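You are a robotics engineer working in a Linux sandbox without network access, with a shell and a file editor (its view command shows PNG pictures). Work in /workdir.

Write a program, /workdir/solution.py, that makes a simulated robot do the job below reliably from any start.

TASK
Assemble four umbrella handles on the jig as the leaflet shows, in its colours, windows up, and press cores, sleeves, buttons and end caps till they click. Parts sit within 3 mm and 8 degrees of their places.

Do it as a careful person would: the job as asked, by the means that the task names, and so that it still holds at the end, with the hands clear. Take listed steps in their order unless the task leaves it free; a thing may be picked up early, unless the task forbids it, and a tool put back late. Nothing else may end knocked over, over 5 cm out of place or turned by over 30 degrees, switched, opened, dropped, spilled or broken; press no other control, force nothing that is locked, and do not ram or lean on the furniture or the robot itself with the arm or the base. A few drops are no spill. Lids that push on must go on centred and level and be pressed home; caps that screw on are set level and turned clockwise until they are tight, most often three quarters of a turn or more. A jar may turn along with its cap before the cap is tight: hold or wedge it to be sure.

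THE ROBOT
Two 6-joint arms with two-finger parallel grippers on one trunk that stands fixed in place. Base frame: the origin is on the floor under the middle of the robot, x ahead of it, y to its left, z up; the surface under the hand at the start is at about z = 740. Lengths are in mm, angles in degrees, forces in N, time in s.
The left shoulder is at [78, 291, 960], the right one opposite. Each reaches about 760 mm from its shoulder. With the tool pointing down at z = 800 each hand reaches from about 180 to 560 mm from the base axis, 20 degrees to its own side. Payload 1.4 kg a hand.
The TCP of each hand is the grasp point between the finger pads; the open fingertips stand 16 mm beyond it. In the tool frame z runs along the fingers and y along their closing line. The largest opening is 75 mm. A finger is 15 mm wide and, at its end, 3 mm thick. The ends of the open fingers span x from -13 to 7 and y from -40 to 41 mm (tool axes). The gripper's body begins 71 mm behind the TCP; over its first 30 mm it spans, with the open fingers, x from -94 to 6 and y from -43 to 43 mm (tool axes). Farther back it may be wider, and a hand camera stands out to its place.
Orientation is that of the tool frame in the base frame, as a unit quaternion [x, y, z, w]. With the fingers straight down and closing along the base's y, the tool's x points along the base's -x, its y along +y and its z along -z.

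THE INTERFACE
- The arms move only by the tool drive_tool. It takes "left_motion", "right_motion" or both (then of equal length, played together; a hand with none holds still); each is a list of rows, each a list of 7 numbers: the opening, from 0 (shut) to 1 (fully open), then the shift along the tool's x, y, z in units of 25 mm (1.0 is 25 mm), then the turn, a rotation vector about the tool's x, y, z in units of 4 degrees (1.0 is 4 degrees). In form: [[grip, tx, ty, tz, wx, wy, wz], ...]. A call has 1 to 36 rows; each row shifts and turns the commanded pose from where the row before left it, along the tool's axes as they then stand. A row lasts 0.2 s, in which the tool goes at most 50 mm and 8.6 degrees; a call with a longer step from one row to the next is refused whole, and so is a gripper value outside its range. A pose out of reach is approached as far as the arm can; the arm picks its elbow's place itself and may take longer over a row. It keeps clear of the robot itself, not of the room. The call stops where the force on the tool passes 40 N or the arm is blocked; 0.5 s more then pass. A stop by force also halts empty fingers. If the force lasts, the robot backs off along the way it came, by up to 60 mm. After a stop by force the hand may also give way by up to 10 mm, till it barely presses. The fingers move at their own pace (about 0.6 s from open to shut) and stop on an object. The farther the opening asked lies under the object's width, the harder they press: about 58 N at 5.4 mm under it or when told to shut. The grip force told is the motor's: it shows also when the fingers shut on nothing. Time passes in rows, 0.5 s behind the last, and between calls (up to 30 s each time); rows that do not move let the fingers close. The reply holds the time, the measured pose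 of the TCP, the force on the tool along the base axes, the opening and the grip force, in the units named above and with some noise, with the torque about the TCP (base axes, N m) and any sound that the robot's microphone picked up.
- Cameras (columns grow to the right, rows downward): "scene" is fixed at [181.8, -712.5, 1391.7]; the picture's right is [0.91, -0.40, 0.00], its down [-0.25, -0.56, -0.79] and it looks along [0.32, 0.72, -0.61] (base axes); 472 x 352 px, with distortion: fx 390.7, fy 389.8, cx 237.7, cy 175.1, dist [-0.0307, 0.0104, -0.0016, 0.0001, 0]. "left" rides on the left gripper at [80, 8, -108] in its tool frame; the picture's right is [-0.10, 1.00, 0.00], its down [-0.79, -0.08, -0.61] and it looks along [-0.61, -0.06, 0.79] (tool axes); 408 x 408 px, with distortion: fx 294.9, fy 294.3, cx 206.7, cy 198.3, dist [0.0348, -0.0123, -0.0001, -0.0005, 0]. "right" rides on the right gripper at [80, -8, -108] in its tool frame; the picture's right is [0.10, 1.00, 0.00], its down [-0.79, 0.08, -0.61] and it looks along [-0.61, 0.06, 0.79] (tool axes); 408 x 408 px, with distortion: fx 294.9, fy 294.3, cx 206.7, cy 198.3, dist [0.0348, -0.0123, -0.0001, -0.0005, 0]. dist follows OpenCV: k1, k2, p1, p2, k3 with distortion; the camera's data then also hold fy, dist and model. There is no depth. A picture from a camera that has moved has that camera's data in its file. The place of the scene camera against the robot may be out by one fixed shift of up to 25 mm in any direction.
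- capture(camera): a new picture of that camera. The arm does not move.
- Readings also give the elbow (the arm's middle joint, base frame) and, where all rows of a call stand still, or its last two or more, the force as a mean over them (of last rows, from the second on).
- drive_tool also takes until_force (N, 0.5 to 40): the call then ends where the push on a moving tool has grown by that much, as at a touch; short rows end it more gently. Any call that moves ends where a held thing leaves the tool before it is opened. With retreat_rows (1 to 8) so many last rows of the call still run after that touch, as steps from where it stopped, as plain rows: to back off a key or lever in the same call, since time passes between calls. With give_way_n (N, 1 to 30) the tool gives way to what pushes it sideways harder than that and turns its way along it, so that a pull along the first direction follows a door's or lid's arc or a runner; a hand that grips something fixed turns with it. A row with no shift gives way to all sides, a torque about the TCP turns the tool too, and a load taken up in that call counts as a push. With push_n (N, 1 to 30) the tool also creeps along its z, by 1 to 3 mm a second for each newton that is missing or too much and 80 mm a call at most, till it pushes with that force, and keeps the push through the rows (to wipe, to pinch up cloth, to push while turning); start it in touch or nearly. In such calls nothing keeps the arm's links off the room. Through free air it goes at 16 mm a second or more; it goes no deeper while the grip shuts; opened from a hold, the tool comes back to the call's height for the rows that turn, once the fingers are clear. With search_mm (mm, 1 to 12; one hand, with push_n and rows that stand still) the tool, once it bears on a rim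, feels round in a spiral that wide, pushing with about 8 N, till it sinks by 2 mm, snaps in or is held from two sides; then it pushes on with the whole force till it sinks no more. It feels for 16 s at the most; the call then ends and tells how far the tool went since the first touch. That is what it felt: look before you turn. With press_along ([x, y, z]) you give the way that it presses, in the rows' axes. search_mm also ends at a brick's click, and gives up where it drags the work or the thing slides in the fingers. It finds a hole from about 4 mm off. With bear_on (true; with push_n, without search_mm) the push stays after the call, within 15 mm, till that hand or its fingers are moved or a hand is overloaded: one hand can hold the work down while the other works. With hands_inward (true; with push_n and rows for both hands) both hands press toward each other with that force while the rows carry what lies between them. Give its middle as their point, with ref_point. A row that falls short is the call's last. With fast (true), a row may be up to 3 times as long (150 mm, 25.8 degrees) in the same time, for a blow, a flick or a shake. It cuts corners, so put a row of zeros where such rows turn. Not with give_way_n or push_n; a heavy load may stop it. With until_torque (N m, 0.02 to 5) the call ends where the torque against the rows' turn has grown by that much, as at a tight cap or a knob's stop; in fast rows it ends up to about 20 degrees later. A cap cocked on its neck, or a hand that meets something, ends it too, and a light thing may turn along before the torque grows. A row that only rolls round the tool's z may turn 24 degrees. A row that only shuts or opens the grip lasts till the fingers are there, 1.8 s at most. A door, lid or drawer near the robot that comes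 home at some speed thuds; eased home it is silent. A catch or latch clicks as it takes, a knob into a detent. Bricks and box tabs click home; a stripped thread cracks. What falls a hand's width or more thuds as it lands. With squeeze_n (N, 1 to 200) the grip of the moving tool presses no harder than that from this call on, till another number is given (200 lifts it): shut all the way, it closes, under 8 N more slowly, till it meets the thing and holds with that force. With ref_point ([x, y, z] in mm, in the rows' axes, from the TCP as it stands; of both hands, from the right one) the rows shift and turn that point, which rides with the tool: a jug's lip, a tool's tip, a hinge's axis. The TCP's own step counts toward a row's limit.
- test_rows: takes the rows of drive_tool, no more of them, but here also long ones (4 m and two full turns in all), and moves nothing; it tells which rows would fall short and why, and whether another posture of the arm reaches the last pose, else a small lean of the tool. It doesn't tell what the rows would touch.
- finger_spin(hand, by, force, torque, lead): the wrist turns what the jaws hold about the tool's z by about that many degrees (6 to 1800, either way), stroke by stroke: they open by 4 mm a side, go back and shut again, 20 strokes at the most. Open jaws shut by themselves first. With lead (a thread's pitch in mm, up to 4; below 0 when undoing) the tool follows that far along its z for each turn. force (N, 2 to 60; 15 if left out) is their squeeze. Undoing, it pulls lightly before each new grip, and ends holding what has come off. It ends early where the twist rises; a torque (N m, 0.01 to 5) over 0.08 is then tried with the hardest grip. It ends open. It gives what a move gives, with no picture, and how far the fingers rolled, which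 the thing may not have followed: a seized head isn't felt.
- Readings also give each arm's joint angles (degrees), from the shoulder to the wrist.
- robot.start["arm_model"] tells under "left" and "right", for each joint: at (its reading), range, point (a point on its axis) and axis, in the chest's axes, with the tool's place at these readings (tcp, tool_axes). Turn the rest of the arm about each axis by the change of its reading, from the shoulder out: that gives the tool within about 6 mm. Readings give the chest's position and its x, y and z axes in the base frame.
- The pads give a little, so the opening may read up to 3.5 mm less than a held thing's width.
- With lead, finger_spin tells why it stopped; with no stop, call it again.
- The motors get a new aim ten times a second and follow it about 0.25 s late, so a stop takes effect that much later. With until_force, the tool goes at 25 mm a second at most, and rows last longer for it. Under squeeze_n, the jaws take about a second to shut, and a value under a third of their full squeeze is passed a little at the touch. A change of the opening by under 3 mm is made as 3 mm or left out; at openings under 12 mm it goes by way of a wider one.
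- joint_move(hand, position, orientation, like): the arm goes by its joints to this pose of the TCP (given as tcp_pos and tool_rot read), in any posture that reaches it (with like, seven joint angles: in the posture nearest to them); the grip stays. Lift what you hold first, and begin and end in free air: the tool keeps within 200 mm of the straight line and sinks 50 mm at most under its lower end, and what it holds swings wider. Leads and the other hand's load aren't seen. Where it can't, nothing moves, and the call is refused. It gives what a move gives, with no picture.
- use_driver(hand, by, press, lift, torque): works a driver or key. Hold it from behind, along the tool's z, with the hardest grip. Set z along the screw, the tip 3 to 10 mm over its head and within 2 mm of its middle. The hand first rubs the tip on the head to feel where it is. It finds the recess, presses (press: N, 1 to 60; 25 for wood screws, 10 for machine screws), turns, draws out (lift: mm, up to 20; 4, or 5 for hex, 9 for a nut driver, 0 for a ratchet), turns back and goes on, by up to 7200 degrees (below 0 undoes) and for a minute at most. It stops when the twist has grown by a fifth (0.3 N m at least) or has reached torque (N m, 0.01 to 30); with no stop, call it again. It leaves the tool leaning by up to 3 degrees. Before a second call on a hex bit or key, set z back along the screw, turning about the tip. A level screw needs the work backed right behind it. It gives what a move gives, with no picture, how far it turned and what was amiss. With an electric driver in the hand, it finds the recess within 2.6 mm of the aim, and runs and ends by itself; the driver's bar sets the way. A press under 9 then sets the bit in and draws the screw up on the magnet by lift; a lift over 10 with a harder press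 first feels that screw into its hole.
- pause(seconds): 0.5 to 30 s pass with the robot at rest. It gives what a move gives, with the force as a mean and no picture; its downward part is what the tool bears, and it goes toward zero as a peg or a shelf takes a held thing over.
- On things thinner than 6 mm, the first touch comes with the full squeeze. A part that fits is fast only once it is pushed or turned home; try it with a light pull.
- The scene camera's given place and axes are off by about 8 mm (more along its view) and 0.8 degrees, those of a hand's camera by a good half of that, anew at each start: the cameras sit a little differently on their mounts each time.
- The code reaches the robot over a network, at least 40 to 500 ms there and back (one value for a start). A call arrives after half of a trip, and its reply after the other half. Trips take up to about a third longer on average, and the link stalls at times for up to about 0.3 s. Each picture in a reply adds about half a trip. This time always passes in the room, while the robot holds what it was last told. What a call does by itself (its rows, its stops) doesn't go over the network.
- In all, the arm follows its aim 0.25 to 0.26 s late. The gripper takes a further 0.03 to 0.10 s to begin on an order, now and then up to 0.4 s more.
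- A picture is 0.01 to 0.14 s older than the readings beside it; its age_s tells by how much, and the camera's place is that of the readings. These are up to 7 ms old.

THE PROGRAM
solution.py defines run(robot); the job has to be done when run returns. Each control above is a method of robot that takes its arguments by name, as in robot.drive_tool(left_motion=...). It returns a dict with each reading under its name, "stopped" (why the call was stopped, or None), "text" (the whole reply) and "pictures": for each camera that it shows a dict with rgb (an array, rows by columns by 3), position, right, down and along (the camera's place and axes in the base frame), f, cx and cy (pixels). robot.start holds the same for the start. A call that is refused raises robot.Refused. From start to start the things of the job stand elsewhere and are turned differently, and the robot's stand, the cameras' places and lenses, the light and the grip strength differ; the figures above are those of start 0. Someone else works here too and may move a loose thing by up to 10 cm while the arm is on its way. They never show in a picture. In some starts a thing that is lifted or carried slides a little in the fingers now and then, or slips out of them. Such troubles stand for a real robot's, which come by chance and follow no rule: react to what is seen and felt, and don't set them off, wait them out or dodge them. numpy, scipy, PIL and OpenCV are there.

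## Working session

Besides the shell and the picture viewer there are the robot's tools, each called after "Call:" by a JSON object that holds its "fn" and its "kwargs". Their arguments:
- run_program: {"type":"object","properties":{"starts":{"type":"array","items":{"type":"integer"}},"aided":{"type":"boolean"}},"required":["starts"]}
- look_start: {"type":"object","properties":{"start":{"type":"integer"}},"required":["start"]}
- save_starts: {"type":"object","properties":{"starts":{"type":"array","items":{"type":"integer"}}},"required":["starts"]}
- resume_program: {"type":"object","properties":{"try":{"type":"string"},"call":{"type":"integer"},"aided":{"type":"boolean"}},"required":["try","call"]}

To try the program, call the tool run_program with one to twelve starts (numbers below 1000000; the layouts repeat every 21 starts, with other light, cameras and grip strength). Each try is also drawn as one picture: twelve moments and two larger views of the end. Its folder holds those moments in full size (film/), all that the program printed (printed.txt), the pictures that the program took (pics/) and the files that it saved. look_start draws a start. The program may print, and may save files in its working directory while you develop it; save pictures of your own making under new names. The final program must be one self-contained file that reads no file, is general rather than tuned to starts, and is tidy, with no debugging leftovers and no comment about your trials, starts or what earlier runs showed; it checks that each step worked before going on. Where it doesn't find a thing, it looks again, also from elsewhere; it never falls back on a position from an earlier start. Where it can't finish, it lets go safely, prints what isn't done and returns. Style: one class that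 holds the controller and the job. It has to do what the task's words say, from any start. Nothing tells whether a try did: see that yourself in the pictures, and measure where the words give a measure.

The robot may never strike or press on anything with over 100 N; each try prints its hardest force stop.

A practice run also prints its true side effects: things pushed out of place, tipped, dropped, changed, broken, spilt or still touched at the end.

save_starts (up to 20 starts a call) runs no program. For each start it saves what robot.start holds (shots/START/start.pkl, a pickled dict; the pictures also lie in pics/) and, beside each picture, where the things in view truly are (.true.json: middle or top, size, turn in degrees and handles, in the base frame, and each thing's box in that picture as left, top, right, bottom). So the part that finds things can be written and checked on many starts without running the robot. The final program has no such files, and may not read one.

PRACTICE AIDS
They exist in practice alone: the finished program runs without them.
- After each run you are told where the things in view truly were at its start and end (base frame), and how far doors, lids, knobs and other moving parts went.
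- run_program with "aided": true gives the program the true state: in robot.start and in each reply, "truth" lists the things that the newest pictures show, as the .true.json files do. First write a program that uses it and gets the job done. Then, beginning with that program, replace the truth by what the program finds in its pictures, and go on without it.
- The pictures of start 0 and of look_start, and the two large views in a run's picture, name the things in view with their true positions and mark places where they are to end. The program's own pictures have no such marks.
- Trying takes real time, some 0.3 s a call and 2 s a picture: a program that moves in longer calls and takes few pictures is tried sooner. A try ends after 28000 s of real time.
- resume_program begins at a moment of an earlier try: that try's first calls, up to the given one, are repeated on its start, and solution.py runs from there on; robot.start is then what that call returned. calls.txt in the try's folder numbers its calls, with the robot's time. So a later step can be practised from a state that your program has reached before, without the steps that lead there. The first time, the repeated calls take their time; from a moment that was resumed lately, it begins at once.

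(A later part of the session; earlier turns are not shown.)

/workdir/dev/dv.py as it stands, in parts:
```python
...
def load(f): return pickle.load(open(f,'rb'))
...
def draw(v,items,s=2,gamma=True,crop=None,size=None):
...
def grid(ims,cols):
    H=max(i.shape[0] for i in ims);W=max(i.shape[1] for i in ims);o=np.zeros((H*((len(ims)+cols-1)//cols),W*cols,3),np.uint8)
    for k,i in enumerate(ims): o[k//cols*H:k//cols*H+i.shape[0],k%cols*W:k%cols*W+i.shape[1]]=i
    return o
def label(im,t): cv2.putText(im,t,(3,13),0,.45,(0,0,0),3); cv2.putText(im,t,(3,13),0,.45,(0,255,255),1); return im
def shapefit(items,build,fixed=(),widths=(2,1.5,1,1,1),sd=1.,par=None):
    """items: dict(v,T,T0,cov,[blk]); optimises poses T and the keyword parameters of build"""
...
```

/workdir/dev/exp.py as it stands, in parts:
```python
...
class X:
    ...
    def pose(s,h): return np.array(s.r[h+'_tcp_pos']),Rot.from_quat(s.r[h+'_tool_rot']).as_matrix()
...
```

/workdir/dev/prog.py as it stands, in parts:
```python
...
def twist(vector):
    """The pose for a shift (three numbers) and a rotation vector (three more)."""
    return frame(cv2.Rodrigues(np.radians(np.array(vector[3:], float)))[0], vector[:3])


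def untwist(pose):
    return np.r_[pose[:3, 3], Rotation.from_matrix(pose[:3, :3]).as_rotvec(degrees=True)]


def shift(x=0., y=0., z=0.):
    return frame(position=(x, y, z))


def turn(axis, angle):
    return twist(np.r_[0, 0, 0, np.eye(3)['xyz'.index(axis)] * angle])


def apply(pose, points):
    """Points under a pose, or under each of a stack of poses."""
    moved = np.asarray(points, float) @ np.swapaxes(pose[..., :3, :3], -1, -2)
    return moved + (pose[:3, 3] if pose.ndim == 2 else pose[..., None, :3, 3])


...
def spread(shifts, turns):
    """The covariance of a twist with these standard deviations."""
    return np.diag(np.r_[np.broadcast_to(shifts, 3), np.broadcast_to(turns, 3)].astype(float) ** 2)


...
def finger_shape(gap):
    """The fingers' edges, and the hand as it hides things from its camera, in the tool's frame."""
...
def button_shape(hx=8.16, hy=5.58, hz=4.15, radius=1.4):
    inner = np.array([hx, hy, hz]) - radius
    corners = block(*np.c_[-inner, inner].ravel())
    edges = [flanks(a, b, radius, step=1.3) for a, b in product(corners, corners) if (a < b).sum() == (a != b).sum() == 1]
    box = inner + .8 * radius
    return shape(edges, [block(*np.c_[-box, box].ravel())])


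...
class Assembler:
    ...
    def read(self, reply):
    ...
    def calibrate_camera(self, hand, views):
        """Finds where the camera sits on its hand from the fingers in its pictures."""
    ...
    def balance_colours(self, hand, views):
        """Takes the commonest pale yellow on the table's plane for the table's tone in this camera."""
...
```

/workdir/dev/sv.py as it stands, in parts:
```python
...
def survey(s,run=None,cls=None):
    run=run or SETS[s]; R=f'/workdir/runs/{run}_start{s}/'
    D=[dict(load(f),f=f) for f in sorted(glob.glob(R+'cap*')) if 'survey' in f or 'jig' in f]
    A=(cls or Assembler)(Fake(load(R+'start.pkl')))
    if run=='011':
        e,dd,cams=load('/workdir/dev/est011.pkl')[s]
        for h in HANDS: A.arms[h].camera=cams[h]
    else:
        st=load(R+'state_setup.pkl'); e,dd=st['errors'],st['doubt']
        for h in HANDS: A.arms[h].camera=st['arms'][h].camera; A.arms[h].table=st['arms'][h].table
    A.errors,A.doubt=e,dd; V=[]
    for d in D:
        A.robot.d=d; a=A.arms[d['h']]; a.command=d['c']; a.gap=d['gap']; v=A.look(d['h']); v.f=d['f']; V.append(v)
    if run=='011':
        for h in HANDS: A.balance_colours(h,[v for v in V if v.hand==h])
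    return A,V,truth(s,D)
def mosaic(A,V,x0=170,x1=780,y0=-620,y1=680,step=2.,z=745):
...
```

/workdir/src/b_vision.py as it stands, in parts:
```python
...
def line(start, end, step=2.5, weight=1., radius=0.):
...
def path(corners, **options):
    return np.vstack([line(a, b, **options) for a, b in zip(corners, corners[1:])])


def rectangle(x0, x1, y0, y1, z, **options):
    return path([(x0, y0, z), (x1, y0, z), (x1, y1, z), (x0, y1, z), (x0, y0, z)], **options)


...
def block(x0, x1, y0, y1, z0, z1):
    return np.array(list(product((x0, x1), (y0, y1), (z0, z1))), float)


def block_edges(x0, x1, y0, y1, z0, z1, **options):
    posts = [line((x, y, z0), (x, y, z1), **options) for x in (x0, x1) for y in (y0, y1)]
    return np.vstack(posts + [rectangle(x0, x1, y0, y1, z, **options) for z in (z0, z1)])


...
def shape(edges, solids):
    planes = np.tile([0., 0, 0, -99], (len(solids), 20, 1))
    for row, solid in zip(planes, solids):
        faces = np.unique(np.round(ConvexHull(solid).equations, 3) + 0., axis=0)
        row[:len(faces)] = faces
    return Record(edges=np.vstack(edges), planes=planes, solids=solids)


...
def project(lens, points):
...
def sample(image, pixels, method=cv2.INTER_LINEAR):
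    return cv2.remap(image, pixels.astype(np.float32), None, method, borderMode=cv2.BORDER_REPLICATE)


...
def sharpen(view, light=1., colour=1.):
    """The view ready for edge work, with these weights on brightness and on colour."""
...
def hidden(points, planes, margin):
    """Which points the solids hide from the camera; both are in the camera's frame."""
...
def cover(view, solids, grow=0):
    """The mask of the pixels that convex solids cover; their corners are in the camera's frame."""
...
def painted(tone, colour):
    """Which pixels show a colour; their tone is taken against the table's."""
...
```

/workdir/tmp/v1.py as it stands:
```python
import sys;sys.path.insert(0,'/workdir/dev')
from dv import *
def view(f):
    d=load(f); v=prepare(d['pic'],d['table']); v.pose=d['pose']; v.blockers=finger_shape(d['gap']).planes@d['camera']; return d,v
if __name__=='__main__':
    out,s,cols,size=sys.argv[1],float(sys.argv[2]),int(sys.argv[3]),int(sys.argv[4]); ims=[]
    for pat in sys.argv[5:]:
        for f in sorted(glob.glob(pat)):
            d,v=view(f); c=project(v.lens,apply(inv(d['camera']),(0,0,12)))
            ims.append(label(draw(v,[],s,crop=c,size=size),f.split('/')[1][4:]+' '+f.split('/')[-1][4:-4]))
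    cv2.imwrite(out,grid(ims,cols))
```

View /workdir/tmp/a.png

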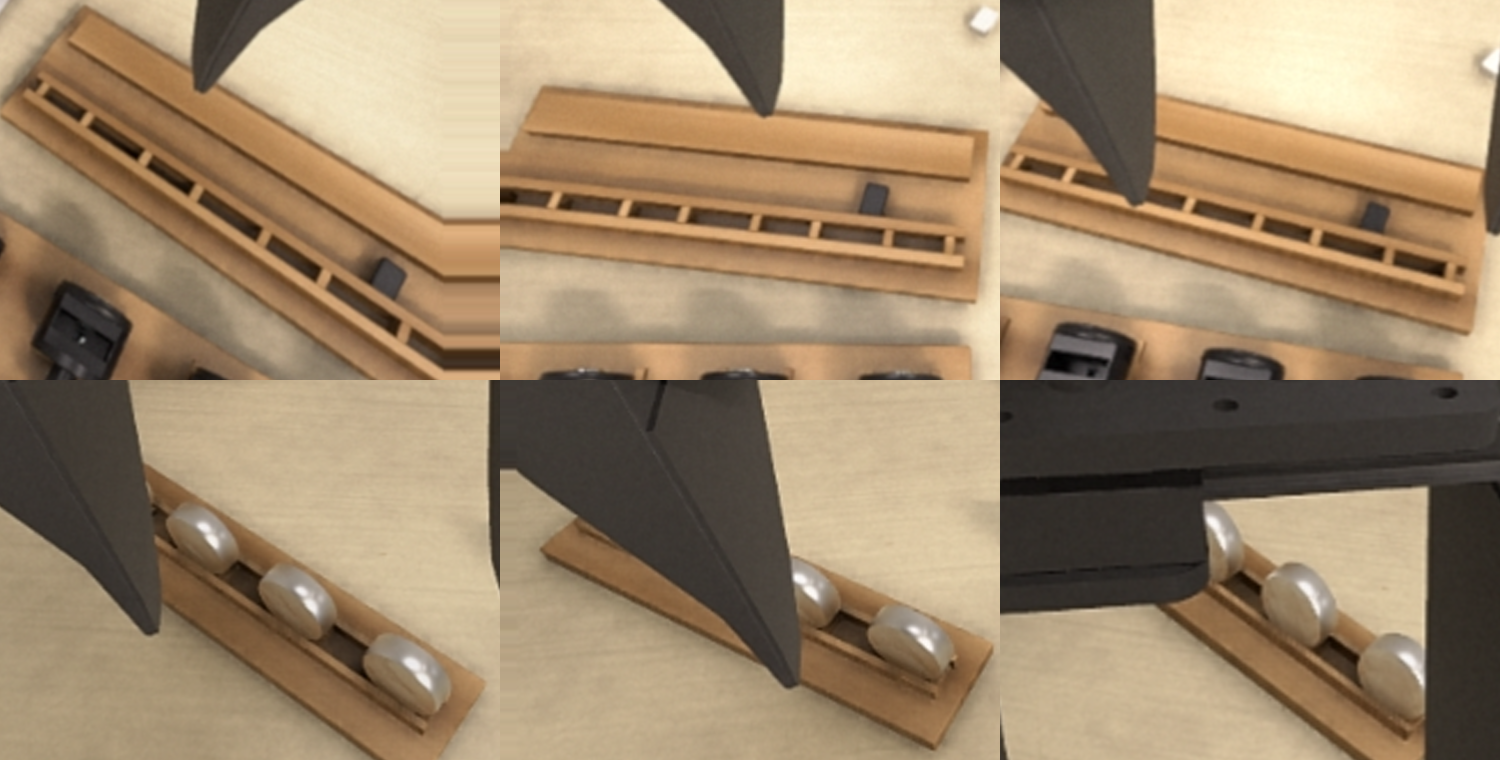

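```bash
cd /workdir && cat > tmp/s3.py <<'E'
from v1 import *
from sv import *
for s in range(20):
    A,V,T=survey(s); J=A.jig[:3,3]
    print(s,'jig',J[:2].round(),len(T),'|',' '.join('%s%s(%d,%d,f%d,t%d)'%(t['name'][:3],t['name'].split()[-1][0].upper(),*t['centre'][:2],t['foot_top_z'][0],t['tilt']) for t in T if t['name'].split()[-1] in('catch','button') and (t['foot_top_z'][0]>741 or t['tilt'] or (-130<t['centre'][0]-J[0] and abs(t['centre'][1]-J[1])<175) or t['centre'][0]>600 or t['centre'][0]<240)))
E
python tmp/s3.py
```

```text
0 jig [521.  66.] 16 | beiC(616,19,f740,t0) beiC(635,-330,f740,t0) beiC(497,8,f748,t0) redB(415,-322,f740,t180) yelB(431,58,f740,t0)
1 jig [523. 124.] 19 | beiC(398,-38,f740,t0) beiC(402,122,f740,t0) redB(581,18,f740,t0) blaB(571,228,f740,t0)
2 jig [520. 116.] 19 | redB(455,-147,f740,t90)
3 jig [472.  23.] 16 | beiC(378,-124,f740,t0) redB(440,-94,f748,t0) whiB(525,-135,f740,t0) blaB(211,-330,f740,t0)
4 jig [519.  18.] 18 | beiC(417,-142,f740,t0) redB(525,-363,f740,t90) blaB(512,-63,f748,t0) yelB(460,-263,f750,t0)
5 jig [521.  21.] 16 | redB(477,-400,f750,t0)
6 jig [472.  74.] 17 | beiC(614,-215,f740,t0) beiC(350,148,f740,t0) redB(214,-207,f740,t0) whiB(225,-133,f740,t0)Traceback (most recent call last):
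  File "/workdir/tmp/s3.py", line 4, in <module>
    A,V,T=survey(s); J=A.jig[:3,3]
          ~~~~~~^^^
  File "/workdir/dev/sv.py", line 25, in survey
    A.robot.d=d; a=A.arms[d['h']]; a.command=d['c']; a.gap=d['gap']; v=A.look(d['h']); v.f=d['f']; V.append(v)
                                                                       ~~~~~~^^^^^^^^
  File "/workdir/dev/prog.py", line 690, in look
    self.place_view(view)
    ~~~~~~~~~~~~~~~^^^^^^
  File "/workdir/dev/prog.py", line 699, in place_view
    view.pose = tool @ arm.camera
                ~~~~~^~~~~~~~~~~~
ValueError: matmul: Input operand 1 has a mismatch in its core dimension 0, with gufunc signature (n?,k),(k,m?)->(n?,m?) (size 3 is different from 4)
```

```bash
cd /workdir && python - <<'E'
import sys;sys.path.insert(0,'/workdir/dev')
from dv import *
E=load('dev/est011.pkl'); print(type(E[7][2]['left']),np.shape(E[7][2]['left']),E[7][0].shape, E[7][2]['left'])
E
ls runs/011_start7 | head -40 | tr '\n' ' '
```

```text
<class 'numpy.ndarray'> (3,) (54,) [5.11 0.12 0.24]
calls.txt cap_000_survey.pkl cap_001_survey.pkl cap_002_survey.pkl cap_003_survey.pkl cap_004_survey.pkl cap_005_survey.pkl cap_006_survey.pkl cap_007_survey.pkl cap_008_survey.pkl cap_009_survey.pkl cap_010_survey.pkl cap_011_survey.pkl cap_012_survey.pkl cap_013_survey.pkl cap_014_survey.pkl cap_015_survey.pkl cap_016_survey.pkl cap_017_survey.pkl cap_018_survey.pkl cap_019_survey.pkl cap_020_jig.pkl cap_021_jig.pkl cap_022_jig.pkl cap_023_jig.pkl cap_024_jig.pkl cap_025_jig.pkl cap_026_jig.pkl cap_027_jig.pkl cap_028_jig.pkl cap_029_jig.pkl cap_030_jig.pkl cap_031_jig.pkl cap_032_far.pkl cap_033_near.pkl cap_034_far.pkl cap_035_near.pkl cap_036_far.pkl cap_037_near.pkl cap_038_far.pkl 
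```

```bash
cd /workdir && python - <<'E'
import re
s=open('dev/sv.py').read()
s=s.replace("for h in HANDS: A.arms[h].camera=cams[h]","for h in HANDS: A.arms[h].table=cams[h]")
s=s.replace("        for h in HANDS: A.balance_colours(h,[v for v in V if v.hand==h])\n","        for h in HANDS: A.calibrate_camera(h,[v for v in V if v.hand==h][:6]); A.balance_colours(h,[v for v in V if v.hand==h])\n")
open('dev/sv.py','w').write(s)
E
sed -i 's/range(20)/range(7,20)/' tmp/s3.py; python tmp/s3.py
```

```text
7 jig [471. 131.] 19 | beiC(357,32,f740,t0) redB(488,-181,f758,t0)
8 jig [522.  21.] 19 | beiC(479,-80,f748,t0) beiC(583,-8,f740,t0) whiB(428,-149,f740,t0) beiC(528,-258,f735,t77)
9 jig [470.  64.] 16 | beiC(601,-188,f740,t0) beiC(480,-258,f740,t90) whiB(354,-323,f740,t90)
10 jig [521.  62.] 17 | beiC(553,0,f740,t0)
11 jig [570.  73.] 16 | beiC(445,-53,f740,t0) whiB(633,-338,f740,t0) yelB(485,-83,f740,t180)
12 jig [518.  20.] 16 | blaB(487,-34,f748,t0)
13 jig [471.  70.] 19 | beiC(231,-44,f740,t0) beiC(451,58,f748,t0) beiC(376,-72,f740,t0) yelB(446,140,f748,t0)
14 jig [520.  65.] 16 | beiC(587,-23,f740,t0) beiC(395,-16,f740,t0) redB(526,-234,f740,t90)
15 jig [518. 116.] 16 | whiB(511,114,f748,t0) blaB(511,216,f748,t0)
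16 jig [520.  20.] 17 | beiC(653,-191,f740,t0) beiC(486,7,f748,t0) whiB(422,2,f740,t0) redB(583,-72,f740,t0)
17 jig [518.  23.] 16 | beiC(693,-387,f740,t0) redB(484,-346,f749,t50) blaB(421,112,f740,t0) yelB(572,-104,f740,t0)
18 jig [519.  73.] 16 | beiC(504,10,f748,t0) blaB(459,-317,f750,t0) yelB(560,-65,f740,t0)
19 jig [520. 128.] 19 | beiC(443,-175,f740,t90) beiC(487,118,f748,t0) beiC(629,-374,f740,t0) beiC(397,122,f740,t0) blaB(459,29,f748,t0)
```

```bash
cd /workdir && cat > tmp/s2.py <<'E'
from v1 import *
from sv import *
def crops(V,p,n,s,size):
    L=[]
    for v in V:
        P=apply(inv(v.pose),p); u=project(v.lens,P)
        if P[2]>50 and (u>20).all() and (u<388).all() and not hidden(P[None],v.blockers,2)[0]: L.append((P[2],v,u))
    return [label(draw(v,[(np.eye(4),shape([line((0,0,-9),(1,0,-9))],[block(0,1,0,1,-9,-8)]))],s=s*z/250,crop=u,size=size,gamma=False),'%s z%.0f'%(v.f.split('/')[-1][4:7],z)) for z,v,u in sorted(L,key=lambda l:l[0])[:n]]
if __name__=='__main__':
    ims=[]
    for s,p in ((15,(511,114,752)),(17,(484,-346,757)),(7,(488,-181,762)),(9,(480,-258,751))):
        A,V,T=survey(s); c=crops(V,np.array(p,float),5,3,220); ims+=c+[c[0]*0]*(5-len(c))
    cv2.imwrite('tmp/a.png',grid(ims,5))
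E
python tmp/s2.py
```

```text
(no output)
```

View /workdir/tmp/a.png

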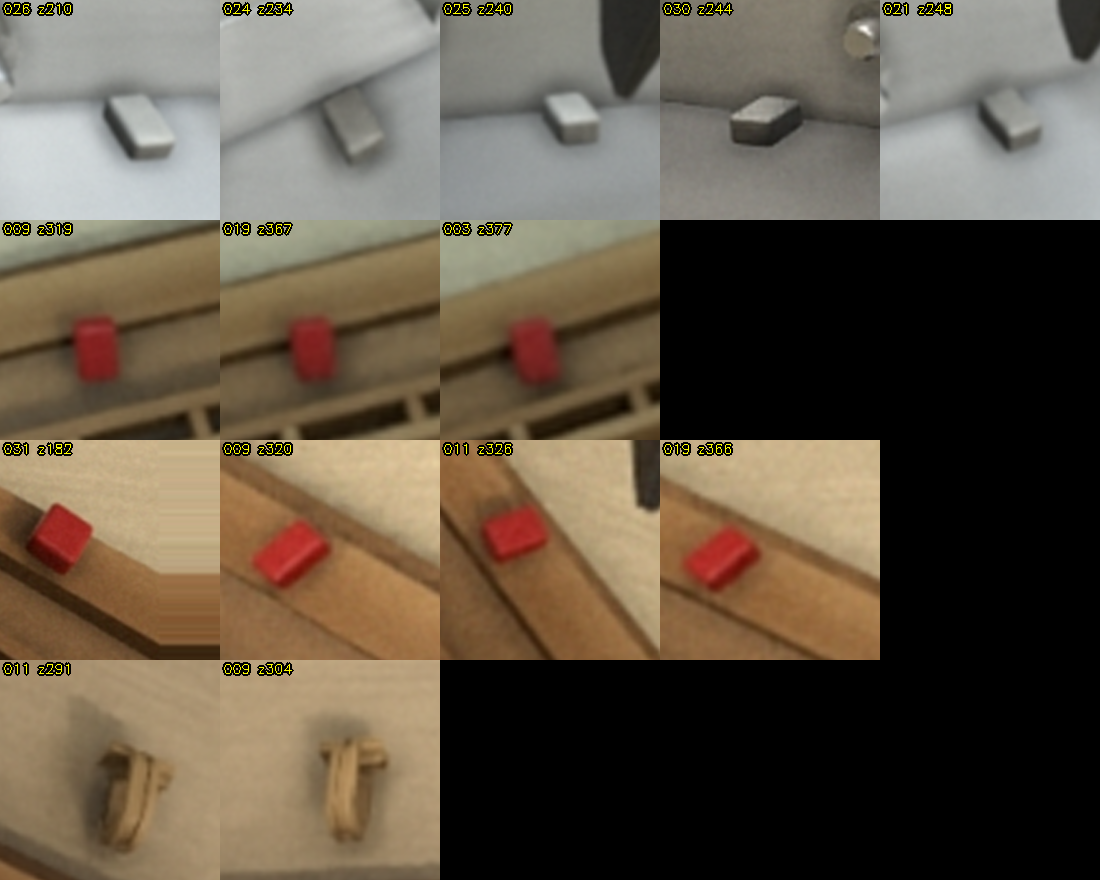

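```bash
cd /workdir && cat > tmp/s4.py <<'E'
from v1 import *
from sv import *
def tray_shape(hx=43.5,hy=121.5,a0=12.,a1=37.,ay=115.,at=8.,b0=-28.,b1=-24.5,b2=-16.,b3=-12.,by=115.,bt=10.,lo=-10.):
    edges=[rectangle(-hx,hx,-hy,hy,0,step=9),block_edges(a0,a1,-ay,ay,0,at,step=9)]
    edges+=[line((x,-by,bt),(x,by,bt),step=9) for x in (b0,b1,b2,b3)]+[line((x,-by,0),(x,by,0),step=9) for x in (b0,b3)]+[line((x,y,bt),(x+3.5,y,bt),step=1.5) for x in (b0,b2) for y in (-by,by)]
    edges+=[rectangle(-hx,hx,-hy,hy,lo,step=9,weight=.5)]
    return shape(edges,[block(-hx,hx,-hy,hy,lo,0),block(a0,a1,-ay,ay,0,at),block(b0,b3,-by,by,0,bt)])
if __name__=='__main__':
  items=[]
  for s in (18,5,4,6,0,13,16):
    A,V,T=survey(s); X,Y=np.meshgrid(np.arange(245,725,3.),np.arange(-480,620,3.),indexing='ij'); G=np.stack([X,Y,0*X+750],-1); wood=0*X; seen=0*X
    for v in V:
        P=apply(inv(v.pose),G); u=project(v.lens,P); hand=cover(v,[apply(inv(A.arms[v.hand].camera),q) for q in finger_shape(v.gap).solids],3)
        ok=(P[...,2]>50)&(u>0).all(-1)&(u<407).all(-1)&(sample(hand.astype(np.uint8),u,0)==0)&(norm(P[...,:2],axis=-1)<1.1*P[...,2])
        seen+=ok; wood+=ok*painted(sample(v.tone,u),'wood')
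    n,L=cv2.connectedComponents(cv2.morphologyEx((wood>.5*seen).astype(np.uint8),cv2.MORPH_OPEN,np.ones((2,2),np.uint8)))
    for i in range(1,n):
        m=L==i
        if m.sum()<70: continue
        c,sz,a=cv2.minAreaRect(G[m][:,:2].astype(np.float32))
        if sz[0]>sz[1]: sz=sz[::-1]; a+=90
        a=(a+90)%180-90; print(s,np.round(c),np.round(sz),round(a),'%.2f'%(m.sum()*9/sz[0]/sz[1]))
        if c[1]<0 and c[0]>430 and sz[1]>200:
            for v in V:
                T0=inv(v.pose)@shift(*c,750)@turn('z',a)
                if T0[2,3]>330 or T0[2,3]<50: continue
                vs=sharpen(v); r=fit(vs,tray_shape(),T0,spread([4,4,4],[1,1,2]),reach=10,widths=(4,3,2,1.4))
                if r.support>40: items.append(dict(v=vs,T=r.pose,T0=T0,cov=spread([5,5,3],[.7,.7,2])))
  print(len(items)); par,_=shapefit(items,tray_shape,fixed=('lo',),widths=(3,2.5,2,1.5,1.2,1,1,1),sd=3)
  cv2.imwrite('tmp/a.png',grid([draw(d['v'],[(d['T'],tray_shape(**par))],s=d['T'][2,3]/130,size=600,gamma=False)[120:480] for d in items[::max(1,len(items)//4)][:4]],2))
E
python tmp/s4.py
```

```text
18 [276. 318.] [ 21. 174.] 0 0.65
18 [ 356. -234.] [ 77. 240.] -1 0.67
18 [ 466. -241.] [ 88. 244.] -6 0.96
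18 [524. 402.] [ 67. 247.] -32 0.73
18 [718. 549.] [  9. 138.] 0 0.60
5 [325. 342.] [ 51. 232.] -4 0.31
5 [ 356. -290.] [ 78. 243.] 0 0.68
5 [ 473. -293.] [ 87. 244.] -1 0.97
5 [471. 328.] [ 62. 247.] 10 0.81
4 [ 306. -248.] [ 79. 247.] -6 0.63
4 [308. 273.] [ 27. 203.] 14 0.55
4 [ 454. -327.] [ 87. 240.] 0 0.96
4 [505. 317.] [ 60. 249.] -2 0.83
6 [ 318. -226.] [ 77. 246.] -1 0.68
6 [ 416. -232.] [ 87. 244.] -1 0.98
6 [434. 410.] [ 63. 250.] -11 0.73
6 [700. 518.] [ 45. 201.] 0 1.00
0 [316. 434.] [ 39. 243.] -13 0.37
0 [ 346. -239.] [ 78. 246.] -4 0.68
0 [359. 363.] [20. 35.] 76 0.94
0 [369. 424.] [18. 46.] 85 0.75
0 [ 474. -260.] [ 87. 243.] 0 1.00
0 [582. 297.] [ 64. 240.] 5 0.67
13 [ 300. -266.] [ 77. 241.] -2 0.69
13 [ 416. -237.] [ 84. 240.] 0 1.01
13 [472. 364.] [ 63. 241.] 27 0.77
13 [695. 514.] [ 54. 207.] 0 0.93
16 [298. 306.] [ 29. 244.] 15 0.48
16 [ 342. -277.] [ 79. 245.] -12 0.67
16 [ 462. -290.] [ 87. 243.] 0 1.00
16 [555. 326.] [ 66. 243.] 10 0.77
19
hx=42.45, hy=122.55, a0=13.77, a1=38.81, ay=114.86, at=6.63, b0=-25.43, b1=-20.27, b2=-12.13, b3=-7.21, by=117.67, bt=1.23, lo=-10.00
  sd [0.12 0.32 0.07 0.14 0.32 0.13 0.09 0.1  0.09 0.09 0.34 0.14]
  Q [0.58 0.65 0.81 0.85]
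```

View /workdir/tmp/a.png

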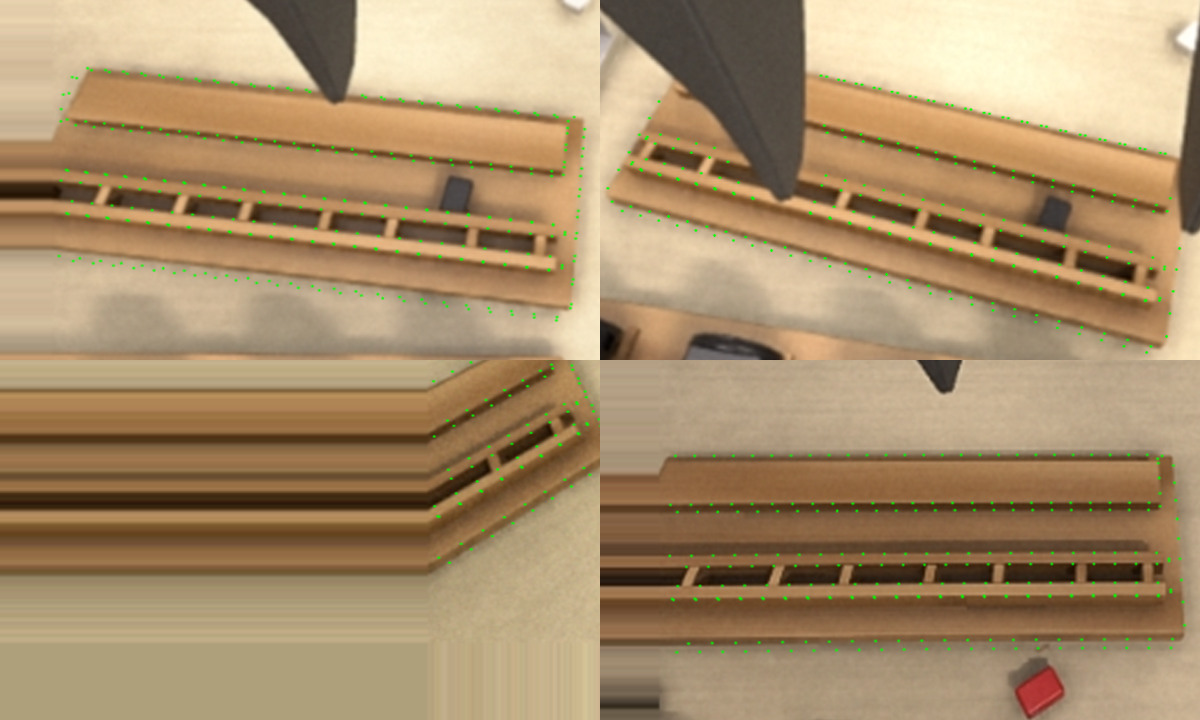

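```bash
cd /workdir && grep -n -A7 "== button" runs/021_start4/out.txt | cut -c1-140 | head -20; ls runs/021_start4/*loc_button* ; cat > tmp/s5.py <<'E'
from v1 import *
F=sorted(glob.glob('runs/021_start4/*loc_button*'))[:3]; ims=[]
for f in F:
    d,v=view(f); ims.append(draw(v,[(inv(v.pose)@d['thing'],button_shape())],s=1.3,gamma=False))
cv2.imwrite('tmp/a.png',grid(ims,3))
E
python tmp/s5.py
```

```text
91:== button 2 right cost 0.2 [ -1.86   0.    16.79   0.   -20.     0.  ] [ 458.82 -265.23  754.  ] call 182
92-   locate button Q 0.77 [-2.58  4.97 -1.09  0.45  0.2  -0.02]
93-   locate button Q 0.68 [-0.32 -0.54 -0.8   0.33 -0.73 -0.11]
94-   locate button Q 0.67 [ 1.5   0.04 -1.77  0.13 -0.48  0.18]
95-   settle 13.76 in 6
96-   grip gap 0.0 Q 0.28 [4.53 5.92 3.57 3.02 0.87 0.28] SLID
97-MISSED 0.0
98-NO PLAN button 2
runs/021_start4/cap_067_loc_button.pkl
runs/021_start4/cap_068_loc_button.pkl
runs/021_start4/cap_069_loc_button.pkl
```

View /workdir/tmp/a.png

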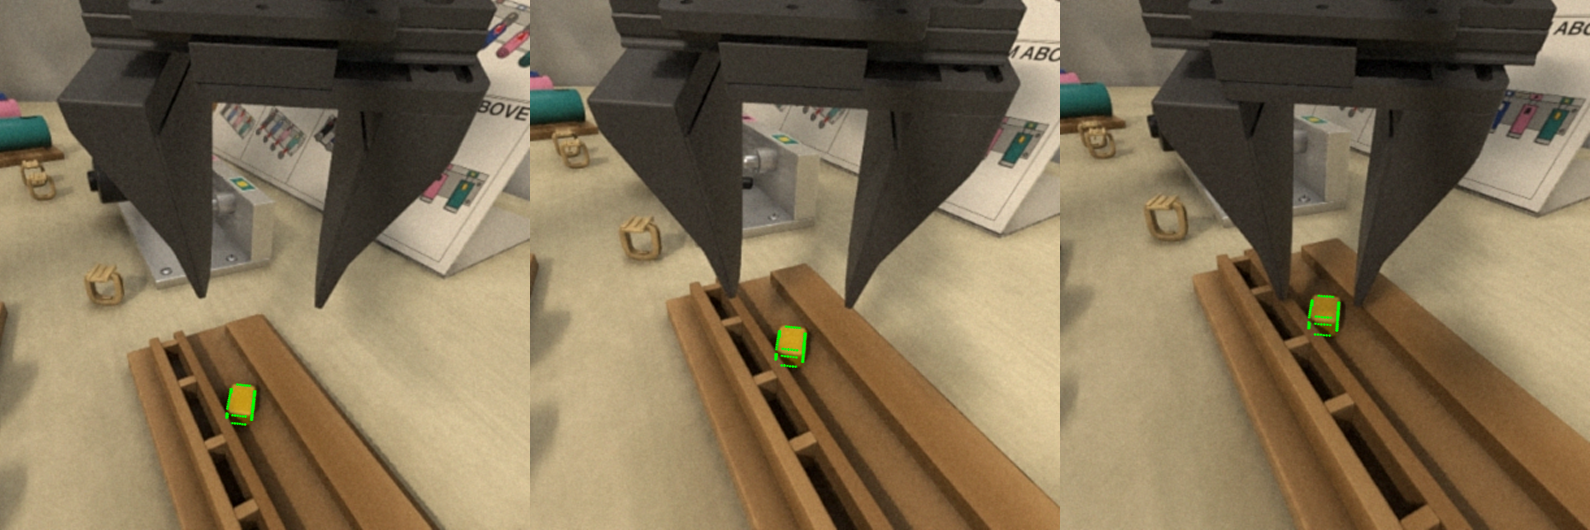

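```bash
cd /workdir && cat > tmp/s4b.py <<'E'
from v1 import *
from sv import *
def tray_shape(hx=42.5,hy=122.5,a0=13.,a1=38.5,ay=115.,at=8.,b0=-28.,b1=-24.,b2=-15.5,b3=-11.5,by=116.,bt=10.,lo=-6.):
    edges=[rectangle(-hx,hx,-hy,hy,0,step=9),block_edges(a0,a1,-ay,ay,0,at,step=9)]
    edges+=[line((x,-by,bt),(x,by,bt),step=9) for x in (b0,b1,b2,b3)]+[line((x,-by,0),(x,by,0),step=9) for x in (b0,b3)]+[line((x,y,bt),(x+3.5,y,bt),step=1.5) for x in (b0,b2) for y in (-by,by)]
    edges+=[rectangle(-hx,hx,-hy,hy,lo,step=9,weight=.5)]
    return shape(edges,[block(-hx,hx,-hy,hy,lo,0),block(a0,a1,-ay,ay,0,at),block(b0,b3,-by,by,0,bt)])
A,V,T=survey(4); items=[]
V=[v for v in V if v.hand=='right']+[view(f)[1] for f in sorted(glob.glob('runs/021_start4/*loc_button*'))[:3]]
for v in V:
    T0=inv(v.pose)@shift(454,-327,750)
    if T0[2,3]>330 or T0[2,3]<20: continue
    vs=sharpen(v); r=max((fit(vs,tray_shape(),T0,spread([4,4,3],[1,1,2]),reach=12,widths=(4,3,2,1.4),start=T0@twist([a,0,0,0,0,b])) for a in (-4,0,4) for b in (-2,0,2)),key=lambda r:r.support)
    if r.support>25: items.append(dict(v=vs,T=r.pose,T0=T0,cov=spread([5,5,2],[.5,.5,2])))
print(len(items)); par,_=shapefit(items,tray_shape,widths=(3,2.5,2,1.5,1.2,1,1,1),sd=3)
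for d in items: print(untwist(d['v'].pose@d['T']),'%.2f'%d['Q'])
cv2.imwrite('tmp/a.png',grid([draw(d['v'],[(d['T'],tray_shape(**par))],s=1.8,gamma=False)[290:,80:] for d in (items[-3],items[-1])],2))
E
python tmp/s4b.py
```

```text
8
hx=42.12, hy=121.44, a0=13.52, a1=37.70, ay=113.24, at=7.52, b0=-29.38, b1=-24.32, b2=-16.44, b3=-11.62, by=113.81, bt=12.49, lo=-1.17
  sd [0.16 0.45 0.11 0.19 0.46 0.14 0.15 0.15 0.14 0.14 0.45 0.24 0.44]
  Q [0.66 0.67 0.74 0.83]
[ 445.54 -330.48  747.81    0.21    0.23    0.52] 0.66
[ 448.17 -332.02  748.94    0.07    0.33    1.34] 0.70
[ 452.6  -331.01  749.49   -0.36   -0.11    0.94] 0.82
[ 453.25 -329.94  752.01   -0.05   -0.02    0.96] 0.84
[ 450.67 -329.29  751.38   -0.22    0.55    1.06] 0.80
[ 455.19 -325.4   747.79   -0.41   -0.68    0.64] 0.79
[ 455.06 -326.66  748.03   -0.26   -0.51    0.63] 0.69
[ 454.59 -327.96  747.99   -0.1    -0.45    0.6 ] 0.67
```

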